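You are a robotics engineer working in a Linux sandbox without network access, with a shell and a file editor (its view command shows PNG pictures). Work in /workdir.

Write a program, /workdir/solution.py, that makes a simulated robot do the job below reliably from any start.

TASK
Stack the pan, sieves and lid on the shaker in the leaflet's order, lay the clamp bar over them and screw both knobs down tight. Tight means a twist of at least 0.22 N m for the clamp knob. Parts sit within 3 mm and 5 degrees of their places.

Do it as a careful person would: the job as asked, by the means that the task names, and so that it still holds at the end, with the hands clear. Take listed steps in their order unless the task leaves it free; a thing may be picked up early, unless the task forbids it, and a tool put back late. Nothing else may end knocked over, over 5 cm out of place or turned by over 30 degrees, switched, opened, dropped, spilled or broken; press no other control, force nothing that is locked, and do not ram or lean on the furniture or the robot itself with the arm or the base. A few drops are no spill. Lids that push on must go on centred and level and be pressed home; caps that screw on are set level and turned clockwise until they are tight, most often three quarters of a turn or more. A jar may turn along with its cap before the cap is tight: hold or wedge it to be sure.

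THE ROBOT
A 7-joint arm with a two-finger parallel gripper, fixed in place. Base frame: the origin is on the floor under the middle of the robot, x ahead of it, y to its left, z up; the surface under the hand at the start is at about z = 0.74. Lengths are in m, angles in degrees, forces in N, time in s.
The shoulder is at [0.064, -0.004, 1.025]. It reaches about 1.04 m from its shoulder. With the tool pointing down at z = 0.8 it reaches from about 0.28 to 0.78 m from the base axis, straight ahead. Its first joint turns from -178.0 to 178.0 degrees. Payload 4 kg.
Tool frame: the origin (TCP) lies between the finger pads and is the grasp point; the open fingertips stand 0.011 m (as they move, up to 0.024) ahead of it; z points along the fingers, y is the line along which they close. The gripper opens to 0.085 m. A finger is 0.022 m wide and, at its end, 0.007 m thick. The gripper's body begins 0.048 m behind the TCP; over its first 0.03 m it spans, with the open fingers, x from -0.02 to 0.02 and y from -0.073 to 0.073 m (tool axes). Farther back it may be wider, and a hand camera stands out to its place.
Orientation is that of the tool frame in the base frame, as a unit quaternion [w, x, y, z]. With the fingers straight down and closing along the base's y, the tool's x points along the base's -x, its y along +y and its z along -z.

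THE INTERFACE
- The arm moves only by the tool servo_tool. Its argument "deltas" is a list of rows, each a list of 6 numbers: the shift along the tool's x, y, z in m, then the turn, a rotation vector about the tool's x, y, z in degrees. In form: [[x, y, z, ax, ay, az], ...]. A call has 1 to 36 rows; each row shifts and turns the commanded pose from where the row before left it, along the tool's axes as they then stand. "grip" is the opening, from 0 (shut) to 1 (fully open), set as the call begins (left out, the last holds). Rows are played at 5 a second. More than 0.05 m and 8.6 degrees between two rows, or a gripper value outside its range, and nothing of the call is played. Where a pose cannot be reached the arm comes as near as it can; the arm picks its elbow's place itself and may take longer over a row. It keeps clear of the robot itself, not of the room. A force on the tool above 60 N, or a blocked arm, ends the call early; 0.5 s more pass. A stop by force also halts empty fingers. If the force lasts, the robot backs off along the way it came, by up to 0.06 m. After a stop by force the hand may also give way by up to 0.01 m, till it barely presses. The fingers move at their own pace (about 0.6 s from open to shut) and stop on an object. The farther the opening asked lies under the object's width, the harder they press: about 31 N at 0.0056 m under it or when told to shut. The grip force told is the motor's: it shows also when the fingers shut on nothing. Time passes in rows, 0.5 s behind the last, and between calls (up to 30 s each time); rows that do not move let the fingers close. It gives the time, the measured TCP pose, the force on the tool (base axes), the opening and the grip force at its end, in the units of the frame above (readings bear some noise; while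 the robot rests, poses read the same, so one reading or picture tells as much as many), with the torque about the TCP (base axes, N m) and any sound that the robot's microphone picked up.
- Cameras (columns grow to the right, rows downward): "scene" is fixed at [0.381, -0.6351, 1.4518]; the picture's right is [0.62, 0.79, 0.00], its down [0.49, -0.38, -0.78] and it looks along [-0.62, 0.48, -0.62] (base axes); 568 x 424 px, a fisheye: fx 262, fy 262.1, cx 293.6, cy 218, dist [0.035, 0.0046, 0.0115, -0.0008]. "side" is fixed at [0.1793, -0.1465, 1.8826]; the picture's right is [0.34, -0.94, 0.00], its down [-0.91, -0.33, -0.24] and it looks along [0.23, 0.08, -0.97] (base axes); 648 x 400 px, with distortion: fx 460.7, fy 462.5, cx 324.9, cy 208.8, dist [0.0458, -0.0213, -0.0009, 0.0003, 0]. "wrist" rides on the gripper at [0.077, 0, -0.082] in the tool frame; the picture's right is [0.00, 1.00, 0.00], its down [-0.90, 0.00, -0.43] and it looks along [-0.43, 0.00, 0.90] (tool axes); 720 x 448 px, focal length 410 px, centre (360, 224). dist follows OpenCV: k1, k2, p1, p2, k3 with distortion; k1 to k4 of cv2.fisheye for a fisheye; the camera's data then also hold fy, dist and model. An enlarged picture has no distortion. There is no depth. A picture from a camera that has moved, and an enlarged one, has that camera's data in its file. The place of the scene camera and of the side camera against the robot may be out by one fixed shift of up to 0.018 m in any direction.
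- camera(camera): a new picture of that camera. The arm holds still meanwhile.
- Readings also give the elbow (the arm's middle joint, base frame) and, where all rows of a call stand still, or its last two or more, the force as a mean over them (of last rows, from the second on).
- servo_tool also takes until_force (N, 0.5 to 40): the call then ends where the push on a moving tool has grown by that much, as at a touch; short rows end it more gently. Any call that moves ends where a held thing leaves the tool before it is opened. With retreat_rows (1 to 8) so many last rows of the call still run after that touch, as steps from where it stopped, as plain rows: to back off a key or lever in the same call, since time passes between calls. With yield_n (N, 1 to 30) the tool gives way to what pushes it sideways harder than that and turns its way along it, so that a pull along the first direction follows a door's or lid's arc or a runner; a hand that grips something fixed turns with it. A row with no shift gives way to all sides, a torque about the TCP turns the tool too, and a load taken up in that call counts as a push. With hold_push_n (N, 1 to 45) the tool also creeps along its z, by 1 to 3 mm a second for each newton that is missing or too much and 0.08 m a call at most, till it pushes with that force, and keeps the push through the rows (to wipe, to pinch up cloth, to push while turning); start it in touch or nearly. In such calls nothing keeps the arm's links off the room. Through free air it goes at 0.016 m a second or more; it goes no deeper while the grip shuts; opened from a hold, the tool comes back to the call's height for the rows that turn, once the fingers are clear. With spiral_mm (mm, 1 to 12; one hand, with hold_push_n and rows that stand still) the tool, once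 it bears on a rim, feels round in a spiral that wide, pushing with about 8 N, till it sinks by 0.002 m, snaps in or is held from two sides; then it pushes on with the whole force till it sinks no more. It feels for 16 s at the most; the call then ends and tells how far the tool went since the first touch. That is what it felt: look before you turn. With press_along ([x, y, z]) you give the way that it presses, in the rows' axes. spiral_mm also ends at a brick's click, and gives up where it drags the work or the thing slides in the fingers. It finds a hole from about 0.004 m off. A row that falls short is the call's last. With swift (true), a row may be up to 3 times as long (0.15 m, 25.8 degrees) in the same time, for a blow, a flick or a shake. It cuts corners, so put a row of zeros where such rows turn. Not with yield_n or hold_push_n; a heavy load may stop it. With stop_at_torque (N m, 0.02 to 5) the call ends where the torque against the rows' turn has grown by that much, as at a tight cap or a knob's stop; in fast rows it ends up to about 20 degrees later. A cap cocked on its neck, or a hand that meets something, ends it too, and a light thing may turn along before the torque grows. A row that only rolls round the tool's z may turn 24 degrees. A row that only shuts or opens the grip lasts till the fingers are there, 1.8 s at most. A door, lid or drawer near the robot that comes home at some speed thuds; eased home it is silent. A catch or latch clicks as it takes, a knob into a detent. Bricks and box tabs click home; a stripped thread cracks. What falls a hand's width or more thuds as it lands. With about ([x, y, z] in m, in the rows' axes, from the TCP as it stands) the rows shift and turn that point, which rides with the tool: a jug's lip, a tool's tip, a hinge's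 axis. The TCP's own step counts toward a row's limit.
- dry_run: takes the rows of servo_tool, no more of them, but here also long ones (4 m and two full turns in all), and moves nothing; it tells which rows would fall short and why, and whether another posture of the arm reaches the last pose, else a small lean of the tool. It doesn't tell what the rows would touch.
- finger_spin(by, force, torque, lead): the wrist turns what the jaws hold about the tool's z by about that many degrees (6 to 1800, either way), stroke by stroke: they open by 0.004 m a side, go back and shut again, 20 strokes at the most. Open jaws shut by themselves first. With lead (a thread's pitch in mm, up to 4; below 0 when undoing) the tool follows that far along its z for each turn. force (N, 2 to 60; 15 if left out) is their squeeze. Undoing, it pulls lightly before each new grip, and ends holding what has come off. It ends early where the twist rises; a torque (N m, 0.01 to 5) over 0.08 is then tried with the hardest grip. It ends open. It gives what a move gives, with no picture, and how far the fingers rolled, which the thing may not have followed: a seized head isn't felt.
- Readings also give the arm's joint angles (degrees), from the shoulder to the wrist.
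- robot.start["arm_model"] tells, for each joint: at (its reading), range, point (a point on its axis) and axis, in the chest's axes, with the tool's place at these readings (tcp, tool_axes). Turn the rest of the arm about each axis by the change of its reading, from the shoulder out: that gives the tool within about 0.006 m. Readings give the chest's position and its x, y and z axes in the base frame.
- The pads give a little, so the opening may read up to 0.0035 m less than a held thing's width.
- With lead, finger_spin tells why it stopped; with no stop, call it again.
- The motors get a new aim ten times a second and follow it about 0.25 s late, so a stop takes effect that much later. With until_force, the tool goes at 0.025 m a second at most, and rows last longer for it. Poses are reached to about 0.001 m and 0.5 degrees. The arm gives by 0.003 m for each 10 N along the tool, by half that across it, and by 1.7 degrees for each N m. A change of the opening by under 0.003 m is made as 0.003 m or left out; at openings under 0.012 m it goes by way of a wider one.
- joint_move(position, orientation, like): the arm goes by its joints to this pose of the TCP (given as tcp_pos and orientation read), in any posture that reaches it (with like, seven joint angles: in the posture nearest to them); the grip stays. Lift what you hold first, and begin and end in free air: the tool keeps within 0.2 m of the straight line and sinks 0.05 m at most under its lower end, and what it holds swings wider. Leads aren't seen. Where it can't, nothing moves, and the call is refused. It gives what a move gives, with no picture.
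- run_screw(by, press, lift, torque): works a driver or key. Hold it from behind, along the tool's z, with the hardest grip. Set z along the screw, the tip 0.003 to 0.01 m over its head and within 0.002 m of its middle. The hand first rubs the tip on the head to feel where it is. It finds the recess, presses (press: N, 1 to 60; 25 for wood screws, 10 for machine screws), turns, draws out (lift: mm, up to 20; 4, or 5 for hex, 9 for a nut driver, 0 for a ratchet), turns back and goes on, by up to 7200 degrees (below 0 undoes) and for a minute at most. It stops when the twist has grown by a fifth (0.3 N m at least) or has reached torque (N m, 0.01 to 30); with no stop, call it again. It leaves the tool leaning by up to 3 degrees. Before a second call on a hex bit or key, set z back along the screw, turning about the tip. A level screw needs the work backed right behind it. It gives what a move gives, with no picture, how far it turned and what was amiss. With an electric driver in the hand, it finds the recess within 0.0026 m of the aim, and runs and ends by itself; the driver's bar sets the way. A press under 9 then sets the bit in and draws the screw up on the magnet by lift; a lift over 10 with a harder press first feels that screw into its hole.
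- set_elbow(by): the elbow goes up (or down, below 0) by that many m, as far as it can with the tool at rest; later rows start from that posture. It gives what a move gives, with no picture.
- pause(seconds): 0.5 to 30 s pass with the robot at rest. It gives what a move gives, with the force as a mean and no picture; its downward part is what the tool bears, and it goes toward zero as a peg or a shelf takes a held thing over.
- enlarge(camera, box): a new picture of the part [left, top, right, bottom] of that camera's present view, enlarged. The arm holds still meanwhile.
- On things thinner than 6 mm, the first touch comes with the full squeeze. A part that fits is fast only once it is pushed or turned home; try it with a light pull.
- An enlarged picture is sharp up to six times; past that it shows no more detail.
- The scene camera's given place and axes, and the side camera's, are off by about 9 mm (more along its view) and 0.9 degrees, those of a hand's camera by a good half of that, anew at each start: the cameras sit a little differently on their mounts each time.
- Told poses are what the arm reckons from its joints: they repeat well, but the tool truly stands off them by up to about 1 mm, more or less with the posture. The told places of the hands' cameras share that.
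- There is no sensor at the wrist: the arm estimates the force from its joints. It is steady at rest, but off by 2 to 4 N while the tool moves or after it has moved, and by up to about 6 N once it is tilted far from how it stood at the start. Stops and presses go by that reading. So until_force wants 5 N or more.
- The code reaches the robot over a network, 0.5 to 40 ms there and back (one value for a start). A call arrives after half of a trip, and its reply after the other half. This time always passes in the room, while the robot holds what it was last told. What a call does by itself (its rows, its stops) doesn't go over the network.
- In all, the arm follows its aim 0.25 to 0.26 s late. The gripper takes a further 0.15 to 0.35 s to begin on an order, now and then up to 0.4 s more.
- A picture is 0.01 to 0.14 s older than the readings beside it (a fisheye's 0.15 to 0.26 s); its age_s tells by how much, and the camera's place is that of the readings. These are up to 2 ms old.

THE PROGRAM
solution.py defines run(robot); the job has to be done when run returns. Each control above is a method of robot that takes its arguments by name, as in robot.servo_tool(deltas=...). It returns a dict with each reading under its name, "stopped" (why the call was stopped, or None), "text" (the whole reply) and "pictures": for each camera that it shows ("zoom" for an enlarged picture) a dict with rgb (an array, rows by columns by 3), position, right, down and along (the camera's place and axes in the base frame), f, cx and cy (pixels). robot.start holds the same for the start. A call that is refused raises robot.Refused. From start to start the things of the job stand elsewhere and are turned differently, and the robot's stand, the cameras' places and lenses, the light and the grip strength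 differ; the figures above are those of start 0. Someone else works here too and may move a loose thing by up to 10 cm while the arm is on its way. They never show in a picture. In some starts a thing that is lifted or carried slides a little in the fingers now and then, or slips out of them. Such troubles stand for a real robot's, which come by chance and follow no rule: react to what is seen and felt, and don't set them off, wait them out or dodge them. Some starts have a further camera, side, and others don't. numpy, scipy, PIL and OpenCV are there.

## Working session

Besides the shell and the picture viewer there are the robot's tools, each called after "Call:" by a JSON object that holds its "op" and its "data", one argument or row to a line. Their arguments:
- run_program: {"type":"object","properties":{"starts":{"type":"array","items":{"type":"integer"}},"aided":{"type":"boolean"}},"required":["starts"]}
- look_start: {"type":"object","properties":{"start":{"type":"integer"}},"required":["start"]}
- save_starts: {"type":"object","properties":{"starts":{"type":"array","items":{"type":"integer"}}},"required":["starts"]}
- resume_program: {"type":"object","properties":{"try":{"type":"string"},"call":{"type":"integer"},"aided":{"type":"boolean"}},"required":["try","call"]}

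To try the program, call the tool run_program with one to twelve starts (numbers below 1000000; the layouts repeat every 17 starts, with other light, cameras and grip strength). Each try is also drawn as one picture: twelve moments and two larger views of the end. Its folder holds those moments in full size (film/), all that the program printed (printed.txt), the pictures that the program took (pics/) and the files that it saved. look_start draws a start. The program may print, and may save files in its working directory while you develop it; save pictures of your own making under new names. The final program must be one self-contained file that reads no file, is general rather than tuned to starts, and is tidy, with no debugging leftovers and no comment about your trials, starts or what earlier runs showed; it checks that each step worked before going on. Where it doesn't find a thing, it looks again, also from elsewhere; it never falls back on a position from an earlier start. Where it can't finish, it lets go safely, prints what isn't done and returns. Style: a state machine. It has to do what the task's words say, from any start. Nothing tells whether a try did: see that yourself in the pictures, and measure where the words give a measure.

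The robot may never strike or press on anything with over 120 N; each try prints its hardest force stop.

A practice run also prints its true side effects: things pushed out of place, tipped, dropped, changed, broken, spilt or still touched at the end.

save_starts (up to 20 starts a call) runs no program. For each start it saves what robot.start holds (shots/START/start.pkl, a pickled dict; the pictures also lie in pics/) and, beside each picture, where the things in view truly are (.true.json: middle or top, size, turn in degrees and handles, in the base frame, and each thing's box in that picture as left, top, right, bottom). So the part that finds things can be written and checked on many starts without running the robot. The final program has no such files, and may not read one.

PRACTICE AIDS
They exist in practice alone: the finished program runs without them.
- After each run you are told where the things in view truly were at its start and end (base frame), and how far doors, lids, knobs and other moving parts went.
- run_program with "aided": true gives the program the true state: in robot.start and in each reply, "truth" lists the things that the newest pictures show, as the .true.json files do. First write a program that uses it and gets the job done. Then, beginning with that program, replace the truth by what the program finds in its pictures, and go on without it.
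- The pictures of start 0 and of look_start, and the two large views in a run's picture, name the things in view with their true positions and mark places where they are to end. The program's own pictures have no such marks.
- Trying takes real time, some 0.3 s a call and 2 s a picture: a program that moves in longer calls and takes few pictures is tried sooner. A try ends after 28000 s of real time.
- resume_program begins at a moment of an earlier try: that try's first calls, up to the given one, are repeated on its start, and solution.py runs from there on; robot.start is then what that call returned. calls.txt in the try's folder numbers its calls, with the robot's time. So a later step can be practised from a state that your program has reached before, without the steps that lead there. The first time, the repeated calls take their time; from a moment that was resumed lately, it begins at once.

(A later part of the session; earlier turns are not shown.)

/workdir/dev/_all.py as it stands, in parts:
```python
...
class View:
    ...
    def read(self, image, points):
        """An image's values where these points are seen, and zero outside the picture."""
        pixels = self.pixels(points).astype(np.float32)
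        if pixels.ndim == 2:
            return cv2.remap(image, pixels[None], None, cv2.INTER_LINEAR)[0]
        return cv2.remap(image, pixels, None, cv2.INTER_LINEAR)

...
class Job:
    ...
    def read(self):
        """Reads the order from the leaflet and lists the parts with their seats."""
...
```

```bash
cd /workdir && cat src/f_job.py
```

```text
# ---------------------------------------------------------------- the job

SURVEY = np.array([(0.42, 0.28, 1.16, 0, 12, 0), (0.60, 0.30, 1.17, 0, 32, 0), (0.62, -0.03, 1.17, 0, 32, 0),
                   (0.58, -0.36, 1.17, 0, 32, 0), (0.42, -0.38, 1.16, 0, 12, 0), (0.44, -0.05, 1.16, 0, 12, 0)])
PITCH = SIEVE_HIGH - SIEVE_FOOT
KNOB_SINKS = 0.0065         # how far a knob slips over its rod before the thread begins
SPINS, TORQUE = 8, 0.4      # runs of two turns that a knob may take, and the twist that ends one
PRIED = 0.0013              # a knob's lobes force the shut pads so far apart only at twice the twist that is asked
STRAYS = 0.13               # how far a part may be from where it was last seen, unless it has fallen
NEARBY = np.array([[-0.22], [0.22]])
TRIES = 15


@dataclass(eq=False)
class Part:
    name: str
    kind: Kind
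    colour: np.ndarray
    seat: np.ndarray            # where it is set down on the shaker
    entry: float                # how far above the seat it first meets something
    pose: np.ndarray = None     # where it was last seen
    missed: bool = False        # it may no longer be there
    spins: int = 0
    tight: bool = False
    placed: bool = False
    setbacks: int = 0

    def is_over_seat(self):
        return np.linalg.norm(self.pose[:2] - self.seat[:2]) < 0.5 * self.kind.radius and tilt_of(self.pose) < 30

    def is_on_rod(self):
        return self.kind is KNOB and self.is_over_seat()


class State(Enum):
    SURVEY = auto()
    READ = auto()
    CHOOSE = auto()
    SEARCH = auto()
    LOCATE = auto()
    PICK = auto()
    CARRY = auto()
    SEAT = auto()
    SCREW = auto()
    TIGHTEN = auto()
    VERIFY = auto()
    RECOVER = auto()
    PUT_BACK = auto()
    FINISH = auto()
    GIVE_UP = auto()
    END = auto()


class Job:
    """The state machine. Each state is the method of its name, which returns the next state."""

    def __init__(self, robot):
        self.arm = Arm(robot)
        self.mount, self.bench, self.wood = np.zeros(6), BENCH_ABOUT, None
        self.top = self.shaker = self.leaflet = None
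        self.part = self.grip = self.hold = None    # the part in work, the way to grip it, its frame in the tool's
        self.parts, self.views, self.trouble, self.surveys = [], [], '', 0

    def run(self):
        state = State.SURVEY
        while state is not State.END:
            state = self.step(state)

    def step(self, state):
        try:
            return getattr(self, state.name.lower())()
        except (Setback, self.arm.robot.Refused, ValueError, RuntimeError, cv2.error) as setback:
            self.trouble = str(setback)
            return State.END if state in (State.FINISH, State.GIVE_UP) else State.RECOVER

    # ------------------------------------------------------------ what is where

    def solids(self, parts):
        standing = [carried(frame(part.pose), part.kind.solid) for part in parts if part.pose is not None]
        return [*shaker_solids(self.shaker), leaflet_solid(self.leaflet), *standing]

    def room(self, without=None):
        return Room(self.solids(part for part in self.parts if part is not without), self.bench)

    def seat_room(self):
        return Room([*rod_solids(self.shaker), leaflet_solid(self.leaflet)], self.bench)

    def look(self):
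        view = self.arm.view(self.mount)
        view.balance(self.wood)
        return view

    def adjust(self, views):
        calibration = calibrate(views, self.mount, self.bench)
        if calibration is None:
            raise Setback('the camera cannot be calibrated')
        self.mount, self.bench = calibration

    def update(self, views, area=WORK_AREA, within=np.inf):
        """Looks for the loose parts, the one in work at most so far from its last place. Returns the shares of those seen."""
        loose = [part for part in self.parts if not part.placed]
        fixed = self.solids(part for part in self.parts if part.placed)
        found = find_parts(views, [view.clear_of(fixed) for view in views], area, self.bench)
        costs = np.full((len(loose), len(found)), 100.0)
        for row, part in enumerate(loose):
            for column, sighting in enumerate(found):
                moved = 0.05 if part.pose is None else np.linalg.norm(sighting.pose[:2] - part.pose[:2])
                sure = len(views) > 1 or moved < 0.01 or sighting.share > 0.6
                if sure and sighting.doubts.get(part.name, np.inf) < 1.0 and moved < (within if part is self.part else STRAYS):
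                    costs[row, column] = sighting.doubts[part.name] + min(moved, 0.15) * 5 - sighting.share
        seen = {}
        for row, column in zip(*linear_sum_assignment(costs)):
            if costs[row, column] < 100:
                loose[row].pose, loose[row].missed = found[column].pose, False
                seen[loose[row]] = found[column].share
        return seen

    def spot_from(self, poses, area):
        """Looks from these poses for the part, upright or not. Returns whether it is seen."""
        part, views = self.part, []
        for pose in poses:
            if self.route(pose):
                self.travel(pose)
                views.append(self.look())
        if len(views) < 2:
            raise Setback('there is no clear way')
        upright = self.update(views, area).get(part, 0.0)
        if upright > 0.68:
            return True
        levels = {self.bench + PLATE, min(part.seat[2], self.bench + COLLAR_TOP + BAR_HIGH)}
        known = self.solids(other for other in self.parts if other is not part)
        pose, share = find_fallen(views, part.kind, part.colour, known, self.top, area, sorted(levels))
        fallen = share > max(upright + 0.04, 0.58)
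        if fallen:
            part.pose, part.missed = pose, False
            if tilt_of(pose) < 4 and pose[2] < self.bench + 0.004:
                self.assume_standing()
        return fallen or upright > 0

    def spot_from_around(self):
        place, twist = self.part.pose, 20 * (self.part.setbacks % 3 - 1)
        radius, bearing = polar(place)[:2]
        outward = frame([*place[:2], self.bench, bearing, 100 * max(radius - 0.48, 0), 0])
        aims = [pose_of(outward @ frame([0, 0, 0, heading + twist, -10, 0])) for heading in (-100, 0, 100)]
        poses = [lifted(backed(aim, 0.3), place[2] + 0.14) for aim in aims]
        return self.spot_from(poses, place[:2] + NEARBY)

    def resting_place(self):
        """Where the part belongs in the end: a knob is screwed down from its seat to the bar."""
        if self.part.kind is KNOB:
            return np.r_[self.part.seat[:2], self.bench + COLLAR_TOP + BAR_HIGH, self.part.seat[3:]]
        return self.part.seat

    def see_at(self, pose):
        """Measures how the part lies near this pose. Returns whether it is seen there."""
        part, view = self.part, self.look()
        found, share = fit_on_rod(view, self.resting_place()) if part.is_on_rod() else fit_near([view], part.kind, pose)
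        seen = share > 0.5 and (part.is_on_rod() or found[2] > pose[2] - PITCH / 2)
        if seen:
            part.pose = found
        return seen

    # ------------------------------------------------------------ the hand

    def holds(self):
        return self.hold is not None and self.arm.gap > 0.4 * self.grip.width

    def held_pose(self):
        return pose_of(self.arm.tool @ self.hold)

    def tool_at(self, pose, above):
        """The tool's pose that brings the held part so far above a pose."""
        return raised(pose_of(frame(pose) @ np.linalg.inv(self.hold)), above)

    def inspect_hold(self):
        """Measures how the part lies in the fingers."""
        if not self.holds():
            raise Setback(f'the {self.part.name} has left the fingers')
        view = self.look()
        pose, share = fit_held(view, self.part.kind, self.hold)
        if share < 0.5:
            raise Setback(f'the {self.part.name} is not seen in the fingers')
        self.hold = np.linalg.inv(view.tool) @ frame(pose)

    def choose_grip(self):
        """The best grip that the hand can get to: one to seat the part with, or else one across it."""
        part, now, room = self.part, self.arm.pose, self.room(self.part)
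        seat_room = self.seat_room()
        direct = grips_to_seat(seat_room if part.is_over_seat() else room, seat_room, part.kind, part.pose, part.seat, now)
        grips = chain(islice(direct, 12), islice(grips_across(room, part.kind, part.pose, now), 24))
        return next((grip for grip in grips if self.route(backed(grip.pose, APPROACH))), None)

    def release(self):
        """Lets go and eases off, so that the opening fingers drag nothing along."""
        self.part.pose, self.hold = self.held_pose(), None
        self.arm.set_gap(self.grip.opening, rise=0.001)

    def centre_on_knob(self, heading):
        """Sets the open hand upright round the knob on its rod."""
        self.arm.slide(grip_pose(KNOB, np.r_[self.part.seat[:2], self.part.pose[2], heading, 0, 0], 0, 1, 0, 0), 0.003)

    def assume_standing(self):
        """Expects a part that has left the fingers to stand on the bench under them."""
        middle = carried(frame(self.part.pose), self.part.kind.waist * UP)
        self.part.pose = np.r_[middle[:2], self.bench, self.part.pose[3], 0, 0]

    def route(self, goal):
        cloud = hand_cloud(round(self.arm.gap, 3))
        if self.hold is None:
            return plan_route(self.room(), cloud, self.arm.pose, goal)
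        load = carried(self.hold, skin(self.part.kind.solid))
        return plan_low_route(self.room(self.part), np.r_[cloud, load], self.arm.pose, goal)

    def travel(self, goal):
        way = self.route(goal)
        if way is None:
            raise Setback('there is no clear way')
        for pose in way:
            if not self.arm.is_at(pose, 0.004):
                self.arm.swing(pose)

    def withdraw(self):
        """Rises above everything and straightens the arm."""
        _, bearing, _, twist, _, _ = polar(self.arm.pose)
        above = unpolar(np.array([EASY_REACH, bearing, HIGH, twist, 0, 0]))
        for pose in (self.parts and self.route(above)) or [lifted(self.arm.pose, HIGH), above]:
            if self.arm.pose[2] < HIGH - 0.03:
                self.arm.follow(sweep(self.arm.pose, pose, 0.04, 7.5, eased=True))
        if self.arm.pose[2] < HIGH - 0.05:
            raise Setback('the arm cannot rise')
        self.arm.straighten()

    # ------------------------------------------------------------ states

    def survey(self):
        """Looks over the bench, calibrates the camera and finds the shaker and the leaflet."""
        self.surveys += 1
        self.arm.set_gap(FULL_GAP)
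        views = [self.arm.view(self.mount)]
        self.withdraw()
        for pose in SURVEY + np.array([-0.04, 0.05, 0.02, 8, 3, 0]) * (self.surveys - 1):
            self.arm.swing(pose)
            views.append(self.arm.view(self.mount))
        self.wood = wood_hue(views)
        for view in views:
            view.balance(self.wood)
        self.adjust(views)
        shaker, self.leaflet = find_shaker(views, self.bench), find_leaflet(views, self.bench)
        if shaker is None or self.leaflet is None:
            raise Setback('the shaker or the leaflet is not found')
        for heading in (-90, 0, 90):
            self.arm.swing(np.r_[shaker[:2], self.bench + 0.34, polar(shaker)[1] + heading, 8, 0])
            views.append(self.look())
        self.adjust(views)
        close = views[-3:]
        self.shaker, share = fit_outline(close, [view.clear_of() for view in close], shaker_outline,
                                         np.r_[shaker[:2], self.bench, shaker[3:]], [0.002, 0.002, 0, 1, 0, 0], 8)
        if share < 0.4:
            raise Setback('the shaker is not seen clearly')
        self.leaflet[2], self.views, self.top = self.bench, views, find_top(views, self.bench)
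        return State.READ

    def read(self):
        """Reads the order from the leaflet and lists the parts with their seats."""
        for back, aside in ((0.18, 0.0), (0.25, 0.1), (0.15, -0.1)):
            x, y, _ = carried(frame(self.leaflet), [-back, aside, 0])
            self.travel(lifted(np.array([x, y, self.bench + 0.42, self.leaflet[3], 48, 0]), 0))
            colours = read_order(self.look(), self.leaflet)
            if colours:
                break
        else:
            raise Setback('the leaflet cannot be read')

        def seat(height, along=0.0):
            return np.r_[carried(frame(self.shaker), [along, 0, height]), self.shaker[3:]]

        stack = [('pan', PAN, GREY), *((f'{colour} sieve', SIEVE, SIEVES[colour]) for colour in colours), ('lid', LID, GREY)]
        self.parts = [Part(*part, seat(PLATE + level * PITCH), SIEVE_FOOT) for level, part in enumerate(stack)]
        self.parts.append(Part('bar', BAR, TEAL, seat(COLLAR_TOP), ROD_TOP - COLLAR_TOP))
        self.parts += [Part('knob', KNOB, GREY, seat(ROD_TOP - KNOB_SINKS, side * ROD_SPAN), KNOB_SINKS) for side in (-1, 1)]
        self.update(self.views)
        self.views = []
        return State.CHOOSE

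    def choose(self):
        """Takes up the first part that is not yet in its place."""
        self.part = next((part for part in self.parts if not part.placed), None)
        if self.part is None:
            return State.FINISH
        if self.arm.is_twisted():
            self.withdraw()
        return State.SEARCH if self.part.pose is None or self.part.missed else State.LOCATE

    def search(self):
        """Looks for the part from three sides of its last place, and then all over the bench."""
        part = self.part
        self.arm.set_gap(FULL_GAP)
        if part.pose is None or not self.spot_from_around():
            poses = SURVEY + np.array([-0.02, 0.03, 0, 6, 2, 0]) * (part.setbacks % 3)
            if not (self.spot_from(poses, WORK_AREA) and self.spot_from_around()):
                part.pose = None
                raise Setback(f'the {part.name} is not found')
        return State.LOCATE

    def locate(self):
        """Hovers over the part and looks where it and its neighbours now are."""
        part, arm, steady = self.part, self.arm, False
        for _ in range(4):
            before, self.grip = part.pose, self.choose_grip()
            part.missed = self.grip is None
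            if part.missed:
                raise Setback(f'there is no way to grip the {part.name}')
            if abs(arm.gap - self.grip.opening) > 0.002:
                arm.set_gap(self.grip.opening)
            hover = backed(self.grip.pose, APPROACH)
            if not (steady and arm.is_at(hover, 0.025)):
                self.travel(hover)
            if steady:
                return State.PICK
            if tilt_of(before) < 3 and before[2] < self.bench + 0.004:
                part.missed = part not in self.update([self.look()], before[:2] + NEARBY, STRAYS)
            else:
                part.missed = not self.see_at(before)
            if part.missed:
                raise Setback(f'the {part.name} is no longer there')
            steady = np.linalg.norm(part.pose[:2] - before[:2]) < 0.015
        raise Setback(f'the {part.name} does not stay in its place')

    def pick(self):
        """Grips the part and lifts it; a knob that is on its rod already stays there."""
        part, arm, grip = self.part, self.arm, self.grip
        arm.slide(backed(grip.pose, 0.04))
        part.missed = arm.touch(grip.pose, 0.005, 10)
        if part.missed:
            raise Setback(f'the fingers met something on their way to the {part.name}')
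        hold = hold_of(arm.pose, part.pose)
        arm.set_gap(0.0)
        if not 0.9 * grip.width - 0.0025 < arm.gap < max(1.1 * grip.width + 0.0025, grip.opening - 0.014):
            part.missed = not part.is_on_rod()
            raise Setback(f'the {part.name} is not gripped')
        self.hold = hold
        if part.is_on_rod():
            return State.SEAT
        arm.slide(raised(grip.pose, 0.008 + (part.entry if part.is_over_seat() else SIEVE_FOOT)), 0.005)
        arm.slide(backed(grip.pose, APPROACH))
        return State.PUT_BACK if grip.across else State.CARRY

    def carry(self):
        """Brings the part over its seat and lines it up by what the camera shows of it."""
        part = self.part
        self.inspect_hold()
        seat = plan_seating(self.seat_room(), part.kind, self.hold, part.seat)[1]
        if seat is None:
            raise Setback(f'there is no room to set the {part.name} down')
        part.seat = seat
        self.travel(self.tool_at(seat, part.entry + 0.02))
        for _ in range(3):
            before = self.tool_at(seat, 0)
            self.inspect_hold()
            self.arm.slide(self.tool_at(seat, part.entry + 0.005), 0.005)
            if np.abs((self.tool_at(seat, 0) - before) / [1, 1, 1, 1e3, 1e3, 1e3]).max() < 0.002:
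                break
        self.arm.slide(self.tool_at(seat, part.entry + 0.003), 0.002)
        return State.SEAT

    def seat(self):
        """Lowers the part until it bears on its seat, and lets go only if it has sunk all the way."""
        part, arm = self.part, self.arm

        def is_high():
            return self.holds() and self.held_pose()[2] - part.seat[2] > 0.0035

        if is_high():
            arm.touch(raised(arm.pose, part.seat[2] - 0.003 - self.held_pose()[2]), 0.0015, 6)
        if is_high():
            self.inspect_hold()
        if is_high() and part.kind in (BAR, KNOB):
            arm.feel_down()
        if is_high():
            arm.slide(self.tool_at(self.held_pose(), part.entry + 0.01), 0.005)
            raise Setback(f'the {part.name} does not sink into its seat')
        if not self.holds():
            raise Setback(f'the {part.name} has left the fingers')
        self.release()
        part.spins, part.tight = 0, False
        return State.SCREW if part.kind is KNOB else State.VERIFY

    def screw(self):
        """Runs the knob down its rod until the twist rises."""
        part, arm = self.part, self.arm
        self.centre_on_knob(arm.pose[3])
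        while part.spins < SPINS:
            part.spins += 1
            if arm.spin(720, TORQUE):
                return State.TIGHTEN
        raise Setback('the knob does not come to a stop')

    def tighten(self):
        """Turns the knob on by its flats until it pries the pads apart: the arm's sense of twist is too coarse."""
        part, arm = self.part, self.arm
        if not self.see_at(self.resting_place()):
            raise Setback('the knob is not seen on its rod')
        arm.roll(arm.reply['joint angles'][6] - 30)
        self.centre_on_knob(arm.pose[3] + wrap(part.pose[3] - arm.pose[3], KNOB.period))
        arm.set_gap(0.0)
        least = arm.gap
        for _ in range(30):
            arm.roll(3.0)
            least = min(least, arm.gap)
            part.tight = abs(least - KNOB.width) < PRIED < arm.gap - least
            if part.tight:
                break
        arm.set_gap(KNOB.opening)
        return State.VERIFY if part.tight else State.SCREW

    def verify(self):
        """Rises from the part and checks that it sits in its place."""
        part, place = self.part, self.resting_place()
        self.arm.slide(raised(self.arm.pose, max(self.tool_height(place) + 0.06 - self.arm.pose[2], 0)))
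        part.missed = not self.see_at(place)
        if part.missed:
            raise Setback(f'the {part.name} is not seen in its place')
        off = np.linalg.norm([*(part.pose[:2] - place[:2]), max(part.pose[2] - place[2], 0)])
        if off > (0.0035 if part.kind is KNOB else 0.0025) or tilt_of(part.pose) > 4:
            raise Setback(f'the {part.name} sits askew or high')
        if part.kind is KNOB and not part.tight:
            raise Setback('the knob is not tight')
        part.placed = True
        return State.CHOOSE

    def tool_height(self, pose):
        return grip_pose(self.part.kind, pose, 0, 1, 0, 0)[2]

    def recover(self):
        """Decides how to go on after a setback, and frees the empty hand."""
        part, arm = self.part, self.arm
        if part is None:
            return State.SURVEY if self.surveys < 3 else State.GIVE_UP
        part.setbacks += 1
        if part.setbacks > TRIES + 2:
            return State.GIVE_UP
        if self.holds():
            arm.set_gap(0.0)    # the fingers may still be closing on nothing
        if self.holds():
            return State.CARRY if part.setbacks % 3 and part.setbacks < TRIES and not self.grip.across else State.PUT_BACK
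        if self.hold is not None:
            self.release()
            if part.is_over_seat() and part.pose[2] < part.seat[2] + part.entry + 0.01:
                return State.VERIFY
            self.assume_standing()
            part.missed = True
        if self.grip is not None and np.linalg.norm(arm.pose[:3] - self.grip.pose[:3]) < 0.6 * APPROACH:
            arm.set_gap(self.grip.opening)
            arm.slide(backed(self.grip.pose, APPROACH))
        elif part.kind is KNOB and np.linalg.norm(arm.pose[:2] - part.seat[:2]) < 0.02:
            arm.set_gap(part.kind.opening)
            if arm.pose[2] < self.tool_height(part.seat) + 0.03:
                return State.VERIFY
        return State.CHOOSE if part.setbacks < TRIES else State.GIVE_UP

    def put_back(self):
        """Sets the held part down on a free spot of the bench, as upright as may be, to be gripped anew."""
        part, arm = self.part, self.arm
        places = places_to_set_down(self.room(part), self.top, part.kind, self.hold, self.grip, arm.pose)
        place = next((place for place in islice(places, 60) if self.route(raised(place, 0.04))), None)
        if place is None:
            raise Setback(f'there is no free spot for the {part.name}')
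        self.travel(raised(place, 0.04))
        arm.touch(raised(place, -0.01), 0.003, 6)
        self.release()
        arm.slide(backed(arm.pose, APPROACH))
        part.missed = tilt_of(part.pose) > 20
        if not part.missed:
            self.assume_standing()
        part.setbacks += 1
        return State.CHOOSE if part.setbacks < TRIES else State.GIVE_UP

    def finish(self):
        self.withdraw()
        return State.END

    def give_up(self):
        """Tells what is left, sets down what is held and takes the hand away."""
        print('Not done:', ', '.join(part.name for part in self.parts if not part.placed) or 'everything', '-', self.trouble)
        if self.holds():
            self.arm.touch(raised(self.arm.pose, self.bench - 0.01 - self.held_pose()[2]), 0.005, 6)
            self.release()
            self.arm.slide(backed(self.arm.pose, APPROACH))
        return State.FINISH


def run(robot):
    Job(robot).run()
```

```bash
cd /workdir && cat dev/foot.py && cat dev/x_far.py && ls runs | tail -20 && nproc && free -m
```

```text
# ======== development only
import pickle as _pk, traceback as _tb, time as _tm, base64 as _b64
np.set_printoptions(suppress=True, precision=1, linewidth=250)
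_L = open('out.txt', 'w', buffering=1); _LOG = []; _J = {}; _SNAPS = {}; _RESUME = None; _EXPERIMENT = None; _HOOK = None
def _say(*a): print(*a, file=_L)
def _f(p): return None if p is None else np.r_[np.array(p[:3]) * 1000, p[3:]]
def _d(p, q): return np.r_[(p[:3] - q[:3]) * 1000, wrap(p[3:] - q[3:])]
class _Spy:
    def __init__(s, r): s.r = r; s.start = r.start; s.Refused = r.Refused; s.n = 0; s.truth = None
    def __getattr__(s, name):
        def call(**kw):
            s.n += 1
            try: rep = getattr(s.r, name)(**kw)
            except s.r.Refused as e: _say('   REFUSED', name, e); print('REFUSED', name, str(e)[:100]); raise
            if rep.get('truth'): s.truth = rep['truth']
            for line in rep['text'].split('\n'):
                if any(w in line.lower() for w in ('sound', 'heard', 'crack', 'thud', 'click')): _say('   SOUND', line[:150]); print(f'#{s.n}', line[:80])
            if name in ('camera', 'enlarge'):
                j = _J['j']; p = dict(list(rep['pictures'].values())[0]); p['rgb'] = None
                _LOG.append(dict(call=s.n, state=_J.get('s'), part=j.part.name if j.part else None, pic=p, tool=j.arm.tool, gap=j.arm.gap, mount=j.mount.copy(), bench=j.bench, wood=j.wood,
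                                 hold=j.hold, truth=rep.get('truth'), shaker=j.shaker, leaflet=j.leaflet, parts=[(q.name, None if q.pose is None else q.pose.copy(), q.seat.copy(), q.placed) for q in j.parts]))
                _say(f'   #{s.n} pic {len(_LOG) - 1}')
            else:
                w, *xyz = rep['orientation']; T = np.eye(4); T[:3, :3] = Rotation.from_quat([*xyz, w]).as_matrix() @ TOOL_DOWN; T[:3, 3] = rep['tcp_pos']
                _say(f'   #{s.n}', name[:5], len(kw.get('deltas', [])), {k: v for k, v in kw.items() if k in ('grip', 'until_force', 'spiral_mm', 'by')} or '', f"t{rep['t']:.0f}", _f(pose_of(T)),
                     f"g{rep['finger_gap'] * 1000:.1f}", np.array(rep['contact_force']), *([f"T{rep['torque'][2]:.2f} F{rep['grip_force']}"] if _J.get('s') == 'TIGHTEN' else []), np.round(rep['joint angles']).astype(int), rep.get('fingers rolled', ''), (rep['stopped'] or '')[:190])
                if 'spiral_mm' in kw: _say('   spiral', rep['text'][:400].replace('\n', ' | '))
            return rep
        return call
_step, _fit, _find = Job.step, fit_outline, find_parts
_KINDS = dict(SIEVE=SIEVE, PAN=PAN, LID=LID, BAR=BAR, KNOB=KNOB)
def _snap(j, state):
    d = {k: v for k, v in j.__dict__.items() if k not in ('arm', 'views', 'parts', 'part')}
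    parts = [{**p.__dict__, 'kind': next(n for n, k in _KINDS.items() if k is p.kind)} for p in j.parts]
    d['grip'] = j.grip and j.grip.__dict__
    return _pk.dumps((state.name, d, parts, j.parts.index(j.part) if j.part else None))
def _traced(fn):
    def call(self):
        try: return fn(self)
        except (ValueError, RuntimeError, cv2.error): _tb.print_exc(); _say(_tb.format_exc()); raise
    return call
for _s in State:
    if _s is not State.END: setattr(Job, _s.name.lower(), _traced(getattr(Job, _s.name.lower())))
def _st(self, state):
    _J['s'] = state.name; _say(state.name, self.part.name if self.part else ''); _SNAPS.setdefault(self.arm.robot.n, _snap(self, state)); t0 = _tm.process_time()
    nxt = (_HOOK and _HOOK(self, state)) or _step(self, state)
    if _tm.process_time() - t0 > 8: _say('  cpu', round(_tm.process_time() - t0))
    if nxt is State.RECOVER:
        why = 'slip z%.0f' % ((self.arm.pose[2] - self.bench) * 1000) if 'left the tool' in self.trouble else self.trouble[:70]
        _say('  !!', self.trouble); print(f'#{self.arm.robot.n}', state.name, self.part and self.part.name, '-', why)
    if state is State.SURVEY: _say('  mount', self.mount[:3] * 1000, np.degrees(self.mount[3:]), self.bench, _f(self.shaker), _f(self.leaflet))
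    if state is State.SEAT and self.part.pose is not None: _say('  seat err', self.part.name, _d(self.part.pose, self.part.seat))
    if state is State.VERIFY and self.part.pose is not None: _say('  verify err', self.part.name, _d(self.part.pose, self.resting_place()))
    return nxt
Job.step = _st
_fh, _fs, _fr = fit_held, fit_near, fit_on_rod
def fit_held(view, kind, hold, *a):
    p, s = _fh(view, kind, hold, *a); _say('  held', _J['j'].part.name, _f(pose_of(hold)), '->', _f(pose_of(np.linalg.inv(view.tool) @ frame(p))), round(s, 2)); return p, s
def fit_on_rod(view, pose):
    p, s = _fr(view, pose); _say('  seated knob', _d(p, pose), round(s, 2)); return p, s
def fit_near(view, kind, pose, *a):
    p, s = _fs(view, kind, pose, *a); _say('  seated', _J['j'].part.name, _d(p, pose), round(s, 2)); return p, s
def find_parts(*a):
    F = _find(*a); _say('  found', *[f"{min(f.doubts, key=f.doubts.get, default='?')}{_f(f.pose)[[0, 1, 3]]}s{f.share:.2f}d{min(f.doubts.values(), default=9):.2f}" for f in F]); return F
_ff = find_fallen
def find_fallen(views, kind, *a):
    p, s = _ff(views, kind, *a); T = [(t['centre'], t['tilt']) for t in _J['j'].arm.robot.truth or [] if _J['j'].part.name in t['name']]
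    _say('  fallen', p is not None and (carried(frame(p), kind.solid[:, 2].max() / 2 * UP) * 1000, round(tilt_of(p))), round(s, 2), 'truth', T); return p, s
def run(robot):
    j = _J['j'] = Job(_Spy(robot))
    try:
        if _RESUME:
            j.arm.robot.n = _RESUME[0]; name, d, parts, at = _pk.loads(_b64.b64decode(_RESUME[1])); j.__dict__.update(d); j.grip = j.grip and Grip(**j.grip)
            j.parts = [Part(**{k: v for k, v in {**p, 'kind': _KINDS[p['kind']]}.items() if k in Part.__dataclass_fields__}) for p in parts]; j.part = None if at is None else j.parts[at]; state = State[name]
            if _EXPERIMENT: state = _EXPERIMENT(j, state) or State.END
            while state is not State.END: state = j.step(state)
        else: j.run()
    except Exception: _tb.print_exc(); _say(_tb.format_exc())
    _pk.dump(_LOG, open('log.pkl', 'wb')); _pk.dump(_SNAPS, open('snaps.pkl', 'wb'))
_gts = grips_to_seat
def grips_to_seat(room, seat_room, kind, pose, seat, now):
    return iter(()) if kind is BAR and np.hypot(*pose[:2]) > 0.72 else _gts(room, seat_room, kind, pose, seat, now)
_ga = grips_across
def grips_across(room, kind, pose, now):
    return (g for g in _ga(room, kind, pose, now) if kind is not BAR or (g.opening > _J['least'] and g.pose[4] > _J['lean']))
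def _HOOK(j, state):
    r = j.arm.robot
    if state is State.CHOOSE and j.part is None:
        for p in j.parts[:9]: p.placed = True
        odd = abs(j.parts[9].pose[0] - 0.815) < 0.01 or abs(j.parts[9].pose[0] - 0.741) < 0.006
        _J['least'], _J['lean'] = (0.07, 42) if odd else (0.055, 30)
    if state is State.PUT_BACK:
        T = [t for t in r.camera(camera='wrist')['truth'] if 'bar' in t['name']]
        print('held: gap', j.arm.gap, 'tool', _f(j.arm.pose), 'was', _f(j.part.pose), [(t['centre'], t['yaw'], t['tilt']) for t in T])
    if state is State.CHOOSE and j.parts[9].placed: return State.END
037_start154
037_start155
037_start156
038_start147
039_start157
039_start158
039_start159
039_start160
039_start161
039_start162
039_start163
039_start164
039_start165
039_start166
039_start167
039_start168
040_start140
040_start146
040_start154
040_start158
2
               total        used        free      shared  buff/cache   available
Mem:            3984         347        3507          13         366        3637
Swap:              0           0           0
```

```bash
cd /workdir && cat dev/ed.py && cat src/*.py > /tmp/all.py && awk 'length>120{print FILENAME":"FNR": "length}' src/*.py && python3 - <<'E'
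import ast,re,collections
s=open('/tmp/all.py').read(); t=ast.parse(s)
names=collections.Counter(re.findall(r'[A-Za-z_]\w*',s))
defs=[]
for n in ast.walk(t):
    if isinstance(n,(ast.FunctionDef,ast.ClassDef)): defs.append(n.name)
    if isinstance(n,ast.Name) and isinstance(n.ctx,ast.Store): defs.append(n.id)
    if isinstance(n,ast.Attribute) and isinstance(n.ctx,ast.Store): defs.append(n.attr)
    if isinstance(n,ast.alias): defs.append((n.asname or n.name))
    if isinstance(n,ast.arg): defs.append(n.arg)
print([d for d in set(defs) if names[d]<2])
for f in ast.walk(t):
    if isinstance(f,ast.FunctionDef):
        st={n.id for n in ast.walk(f) if isinstance(n,ast.Name) and isinstance(n.ctx,ast.Store)}|{a.arg for a in f.args.args}
        ld={n.id for n in ast.walk(f) if isinstance(n,ast.Name) and isinstance(n.ctx,ast.Load)}
        if st-ld-{'_','self'}: print(f.name, st-ld-{'_','self'})
E
```

```text
class F:
    def __init__(s,p): s.p='/workdir/'+p; s.s=open(s.p).read()
    def rep(s,a,b):
        assert s.s.count(a)>=1,a
        s.s=s.s.replace(a,b); open(s.p,'w').write(s.s); return s
    def span(s,a,b,new):
        i=s.s.index(a); j=s.s.index(b,i) if b else len(s.s)
        s.s=s.s[:i]+new+s.s[j:]; open(s.p,'w').write(s.s); return s
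src/b_view.py:265: 124
src/c_find.py:32: 121
src/c_find.py:78: 126
src/c_find.py:98: 126
src/c_find.py:124: 129
src/c_find.py:147: 122
src/c_find.py:160: 125
src/c_find.py:200: 122
src/c_find.py:256: 123
src/c_find.py:257: 121
src/c_find.py:305: 125
src/c_find.py:313: 125
src/c_find.py:322: 130
src/d_plan.py:14: 121
src/d_plan.py:18: 121
src/d_plan.py:30: 127
src/d_plan.py:49: 125
src/d_plan.py:215: 122
src/f_job.py:102: 126
src/f_job.py:111: 127
src/f_job.py:191: 123
src/f_job.py:279: 125
src/f_job.py:282: 125
src/f_job.py:447: 122
src/f_job.py:486: 125
['give_up', 'locate', 'choose', 'verify', 'pick', 'put_back', 'survey', 'carry', 'tighten', 'screw', 'recover', 'finish']
```

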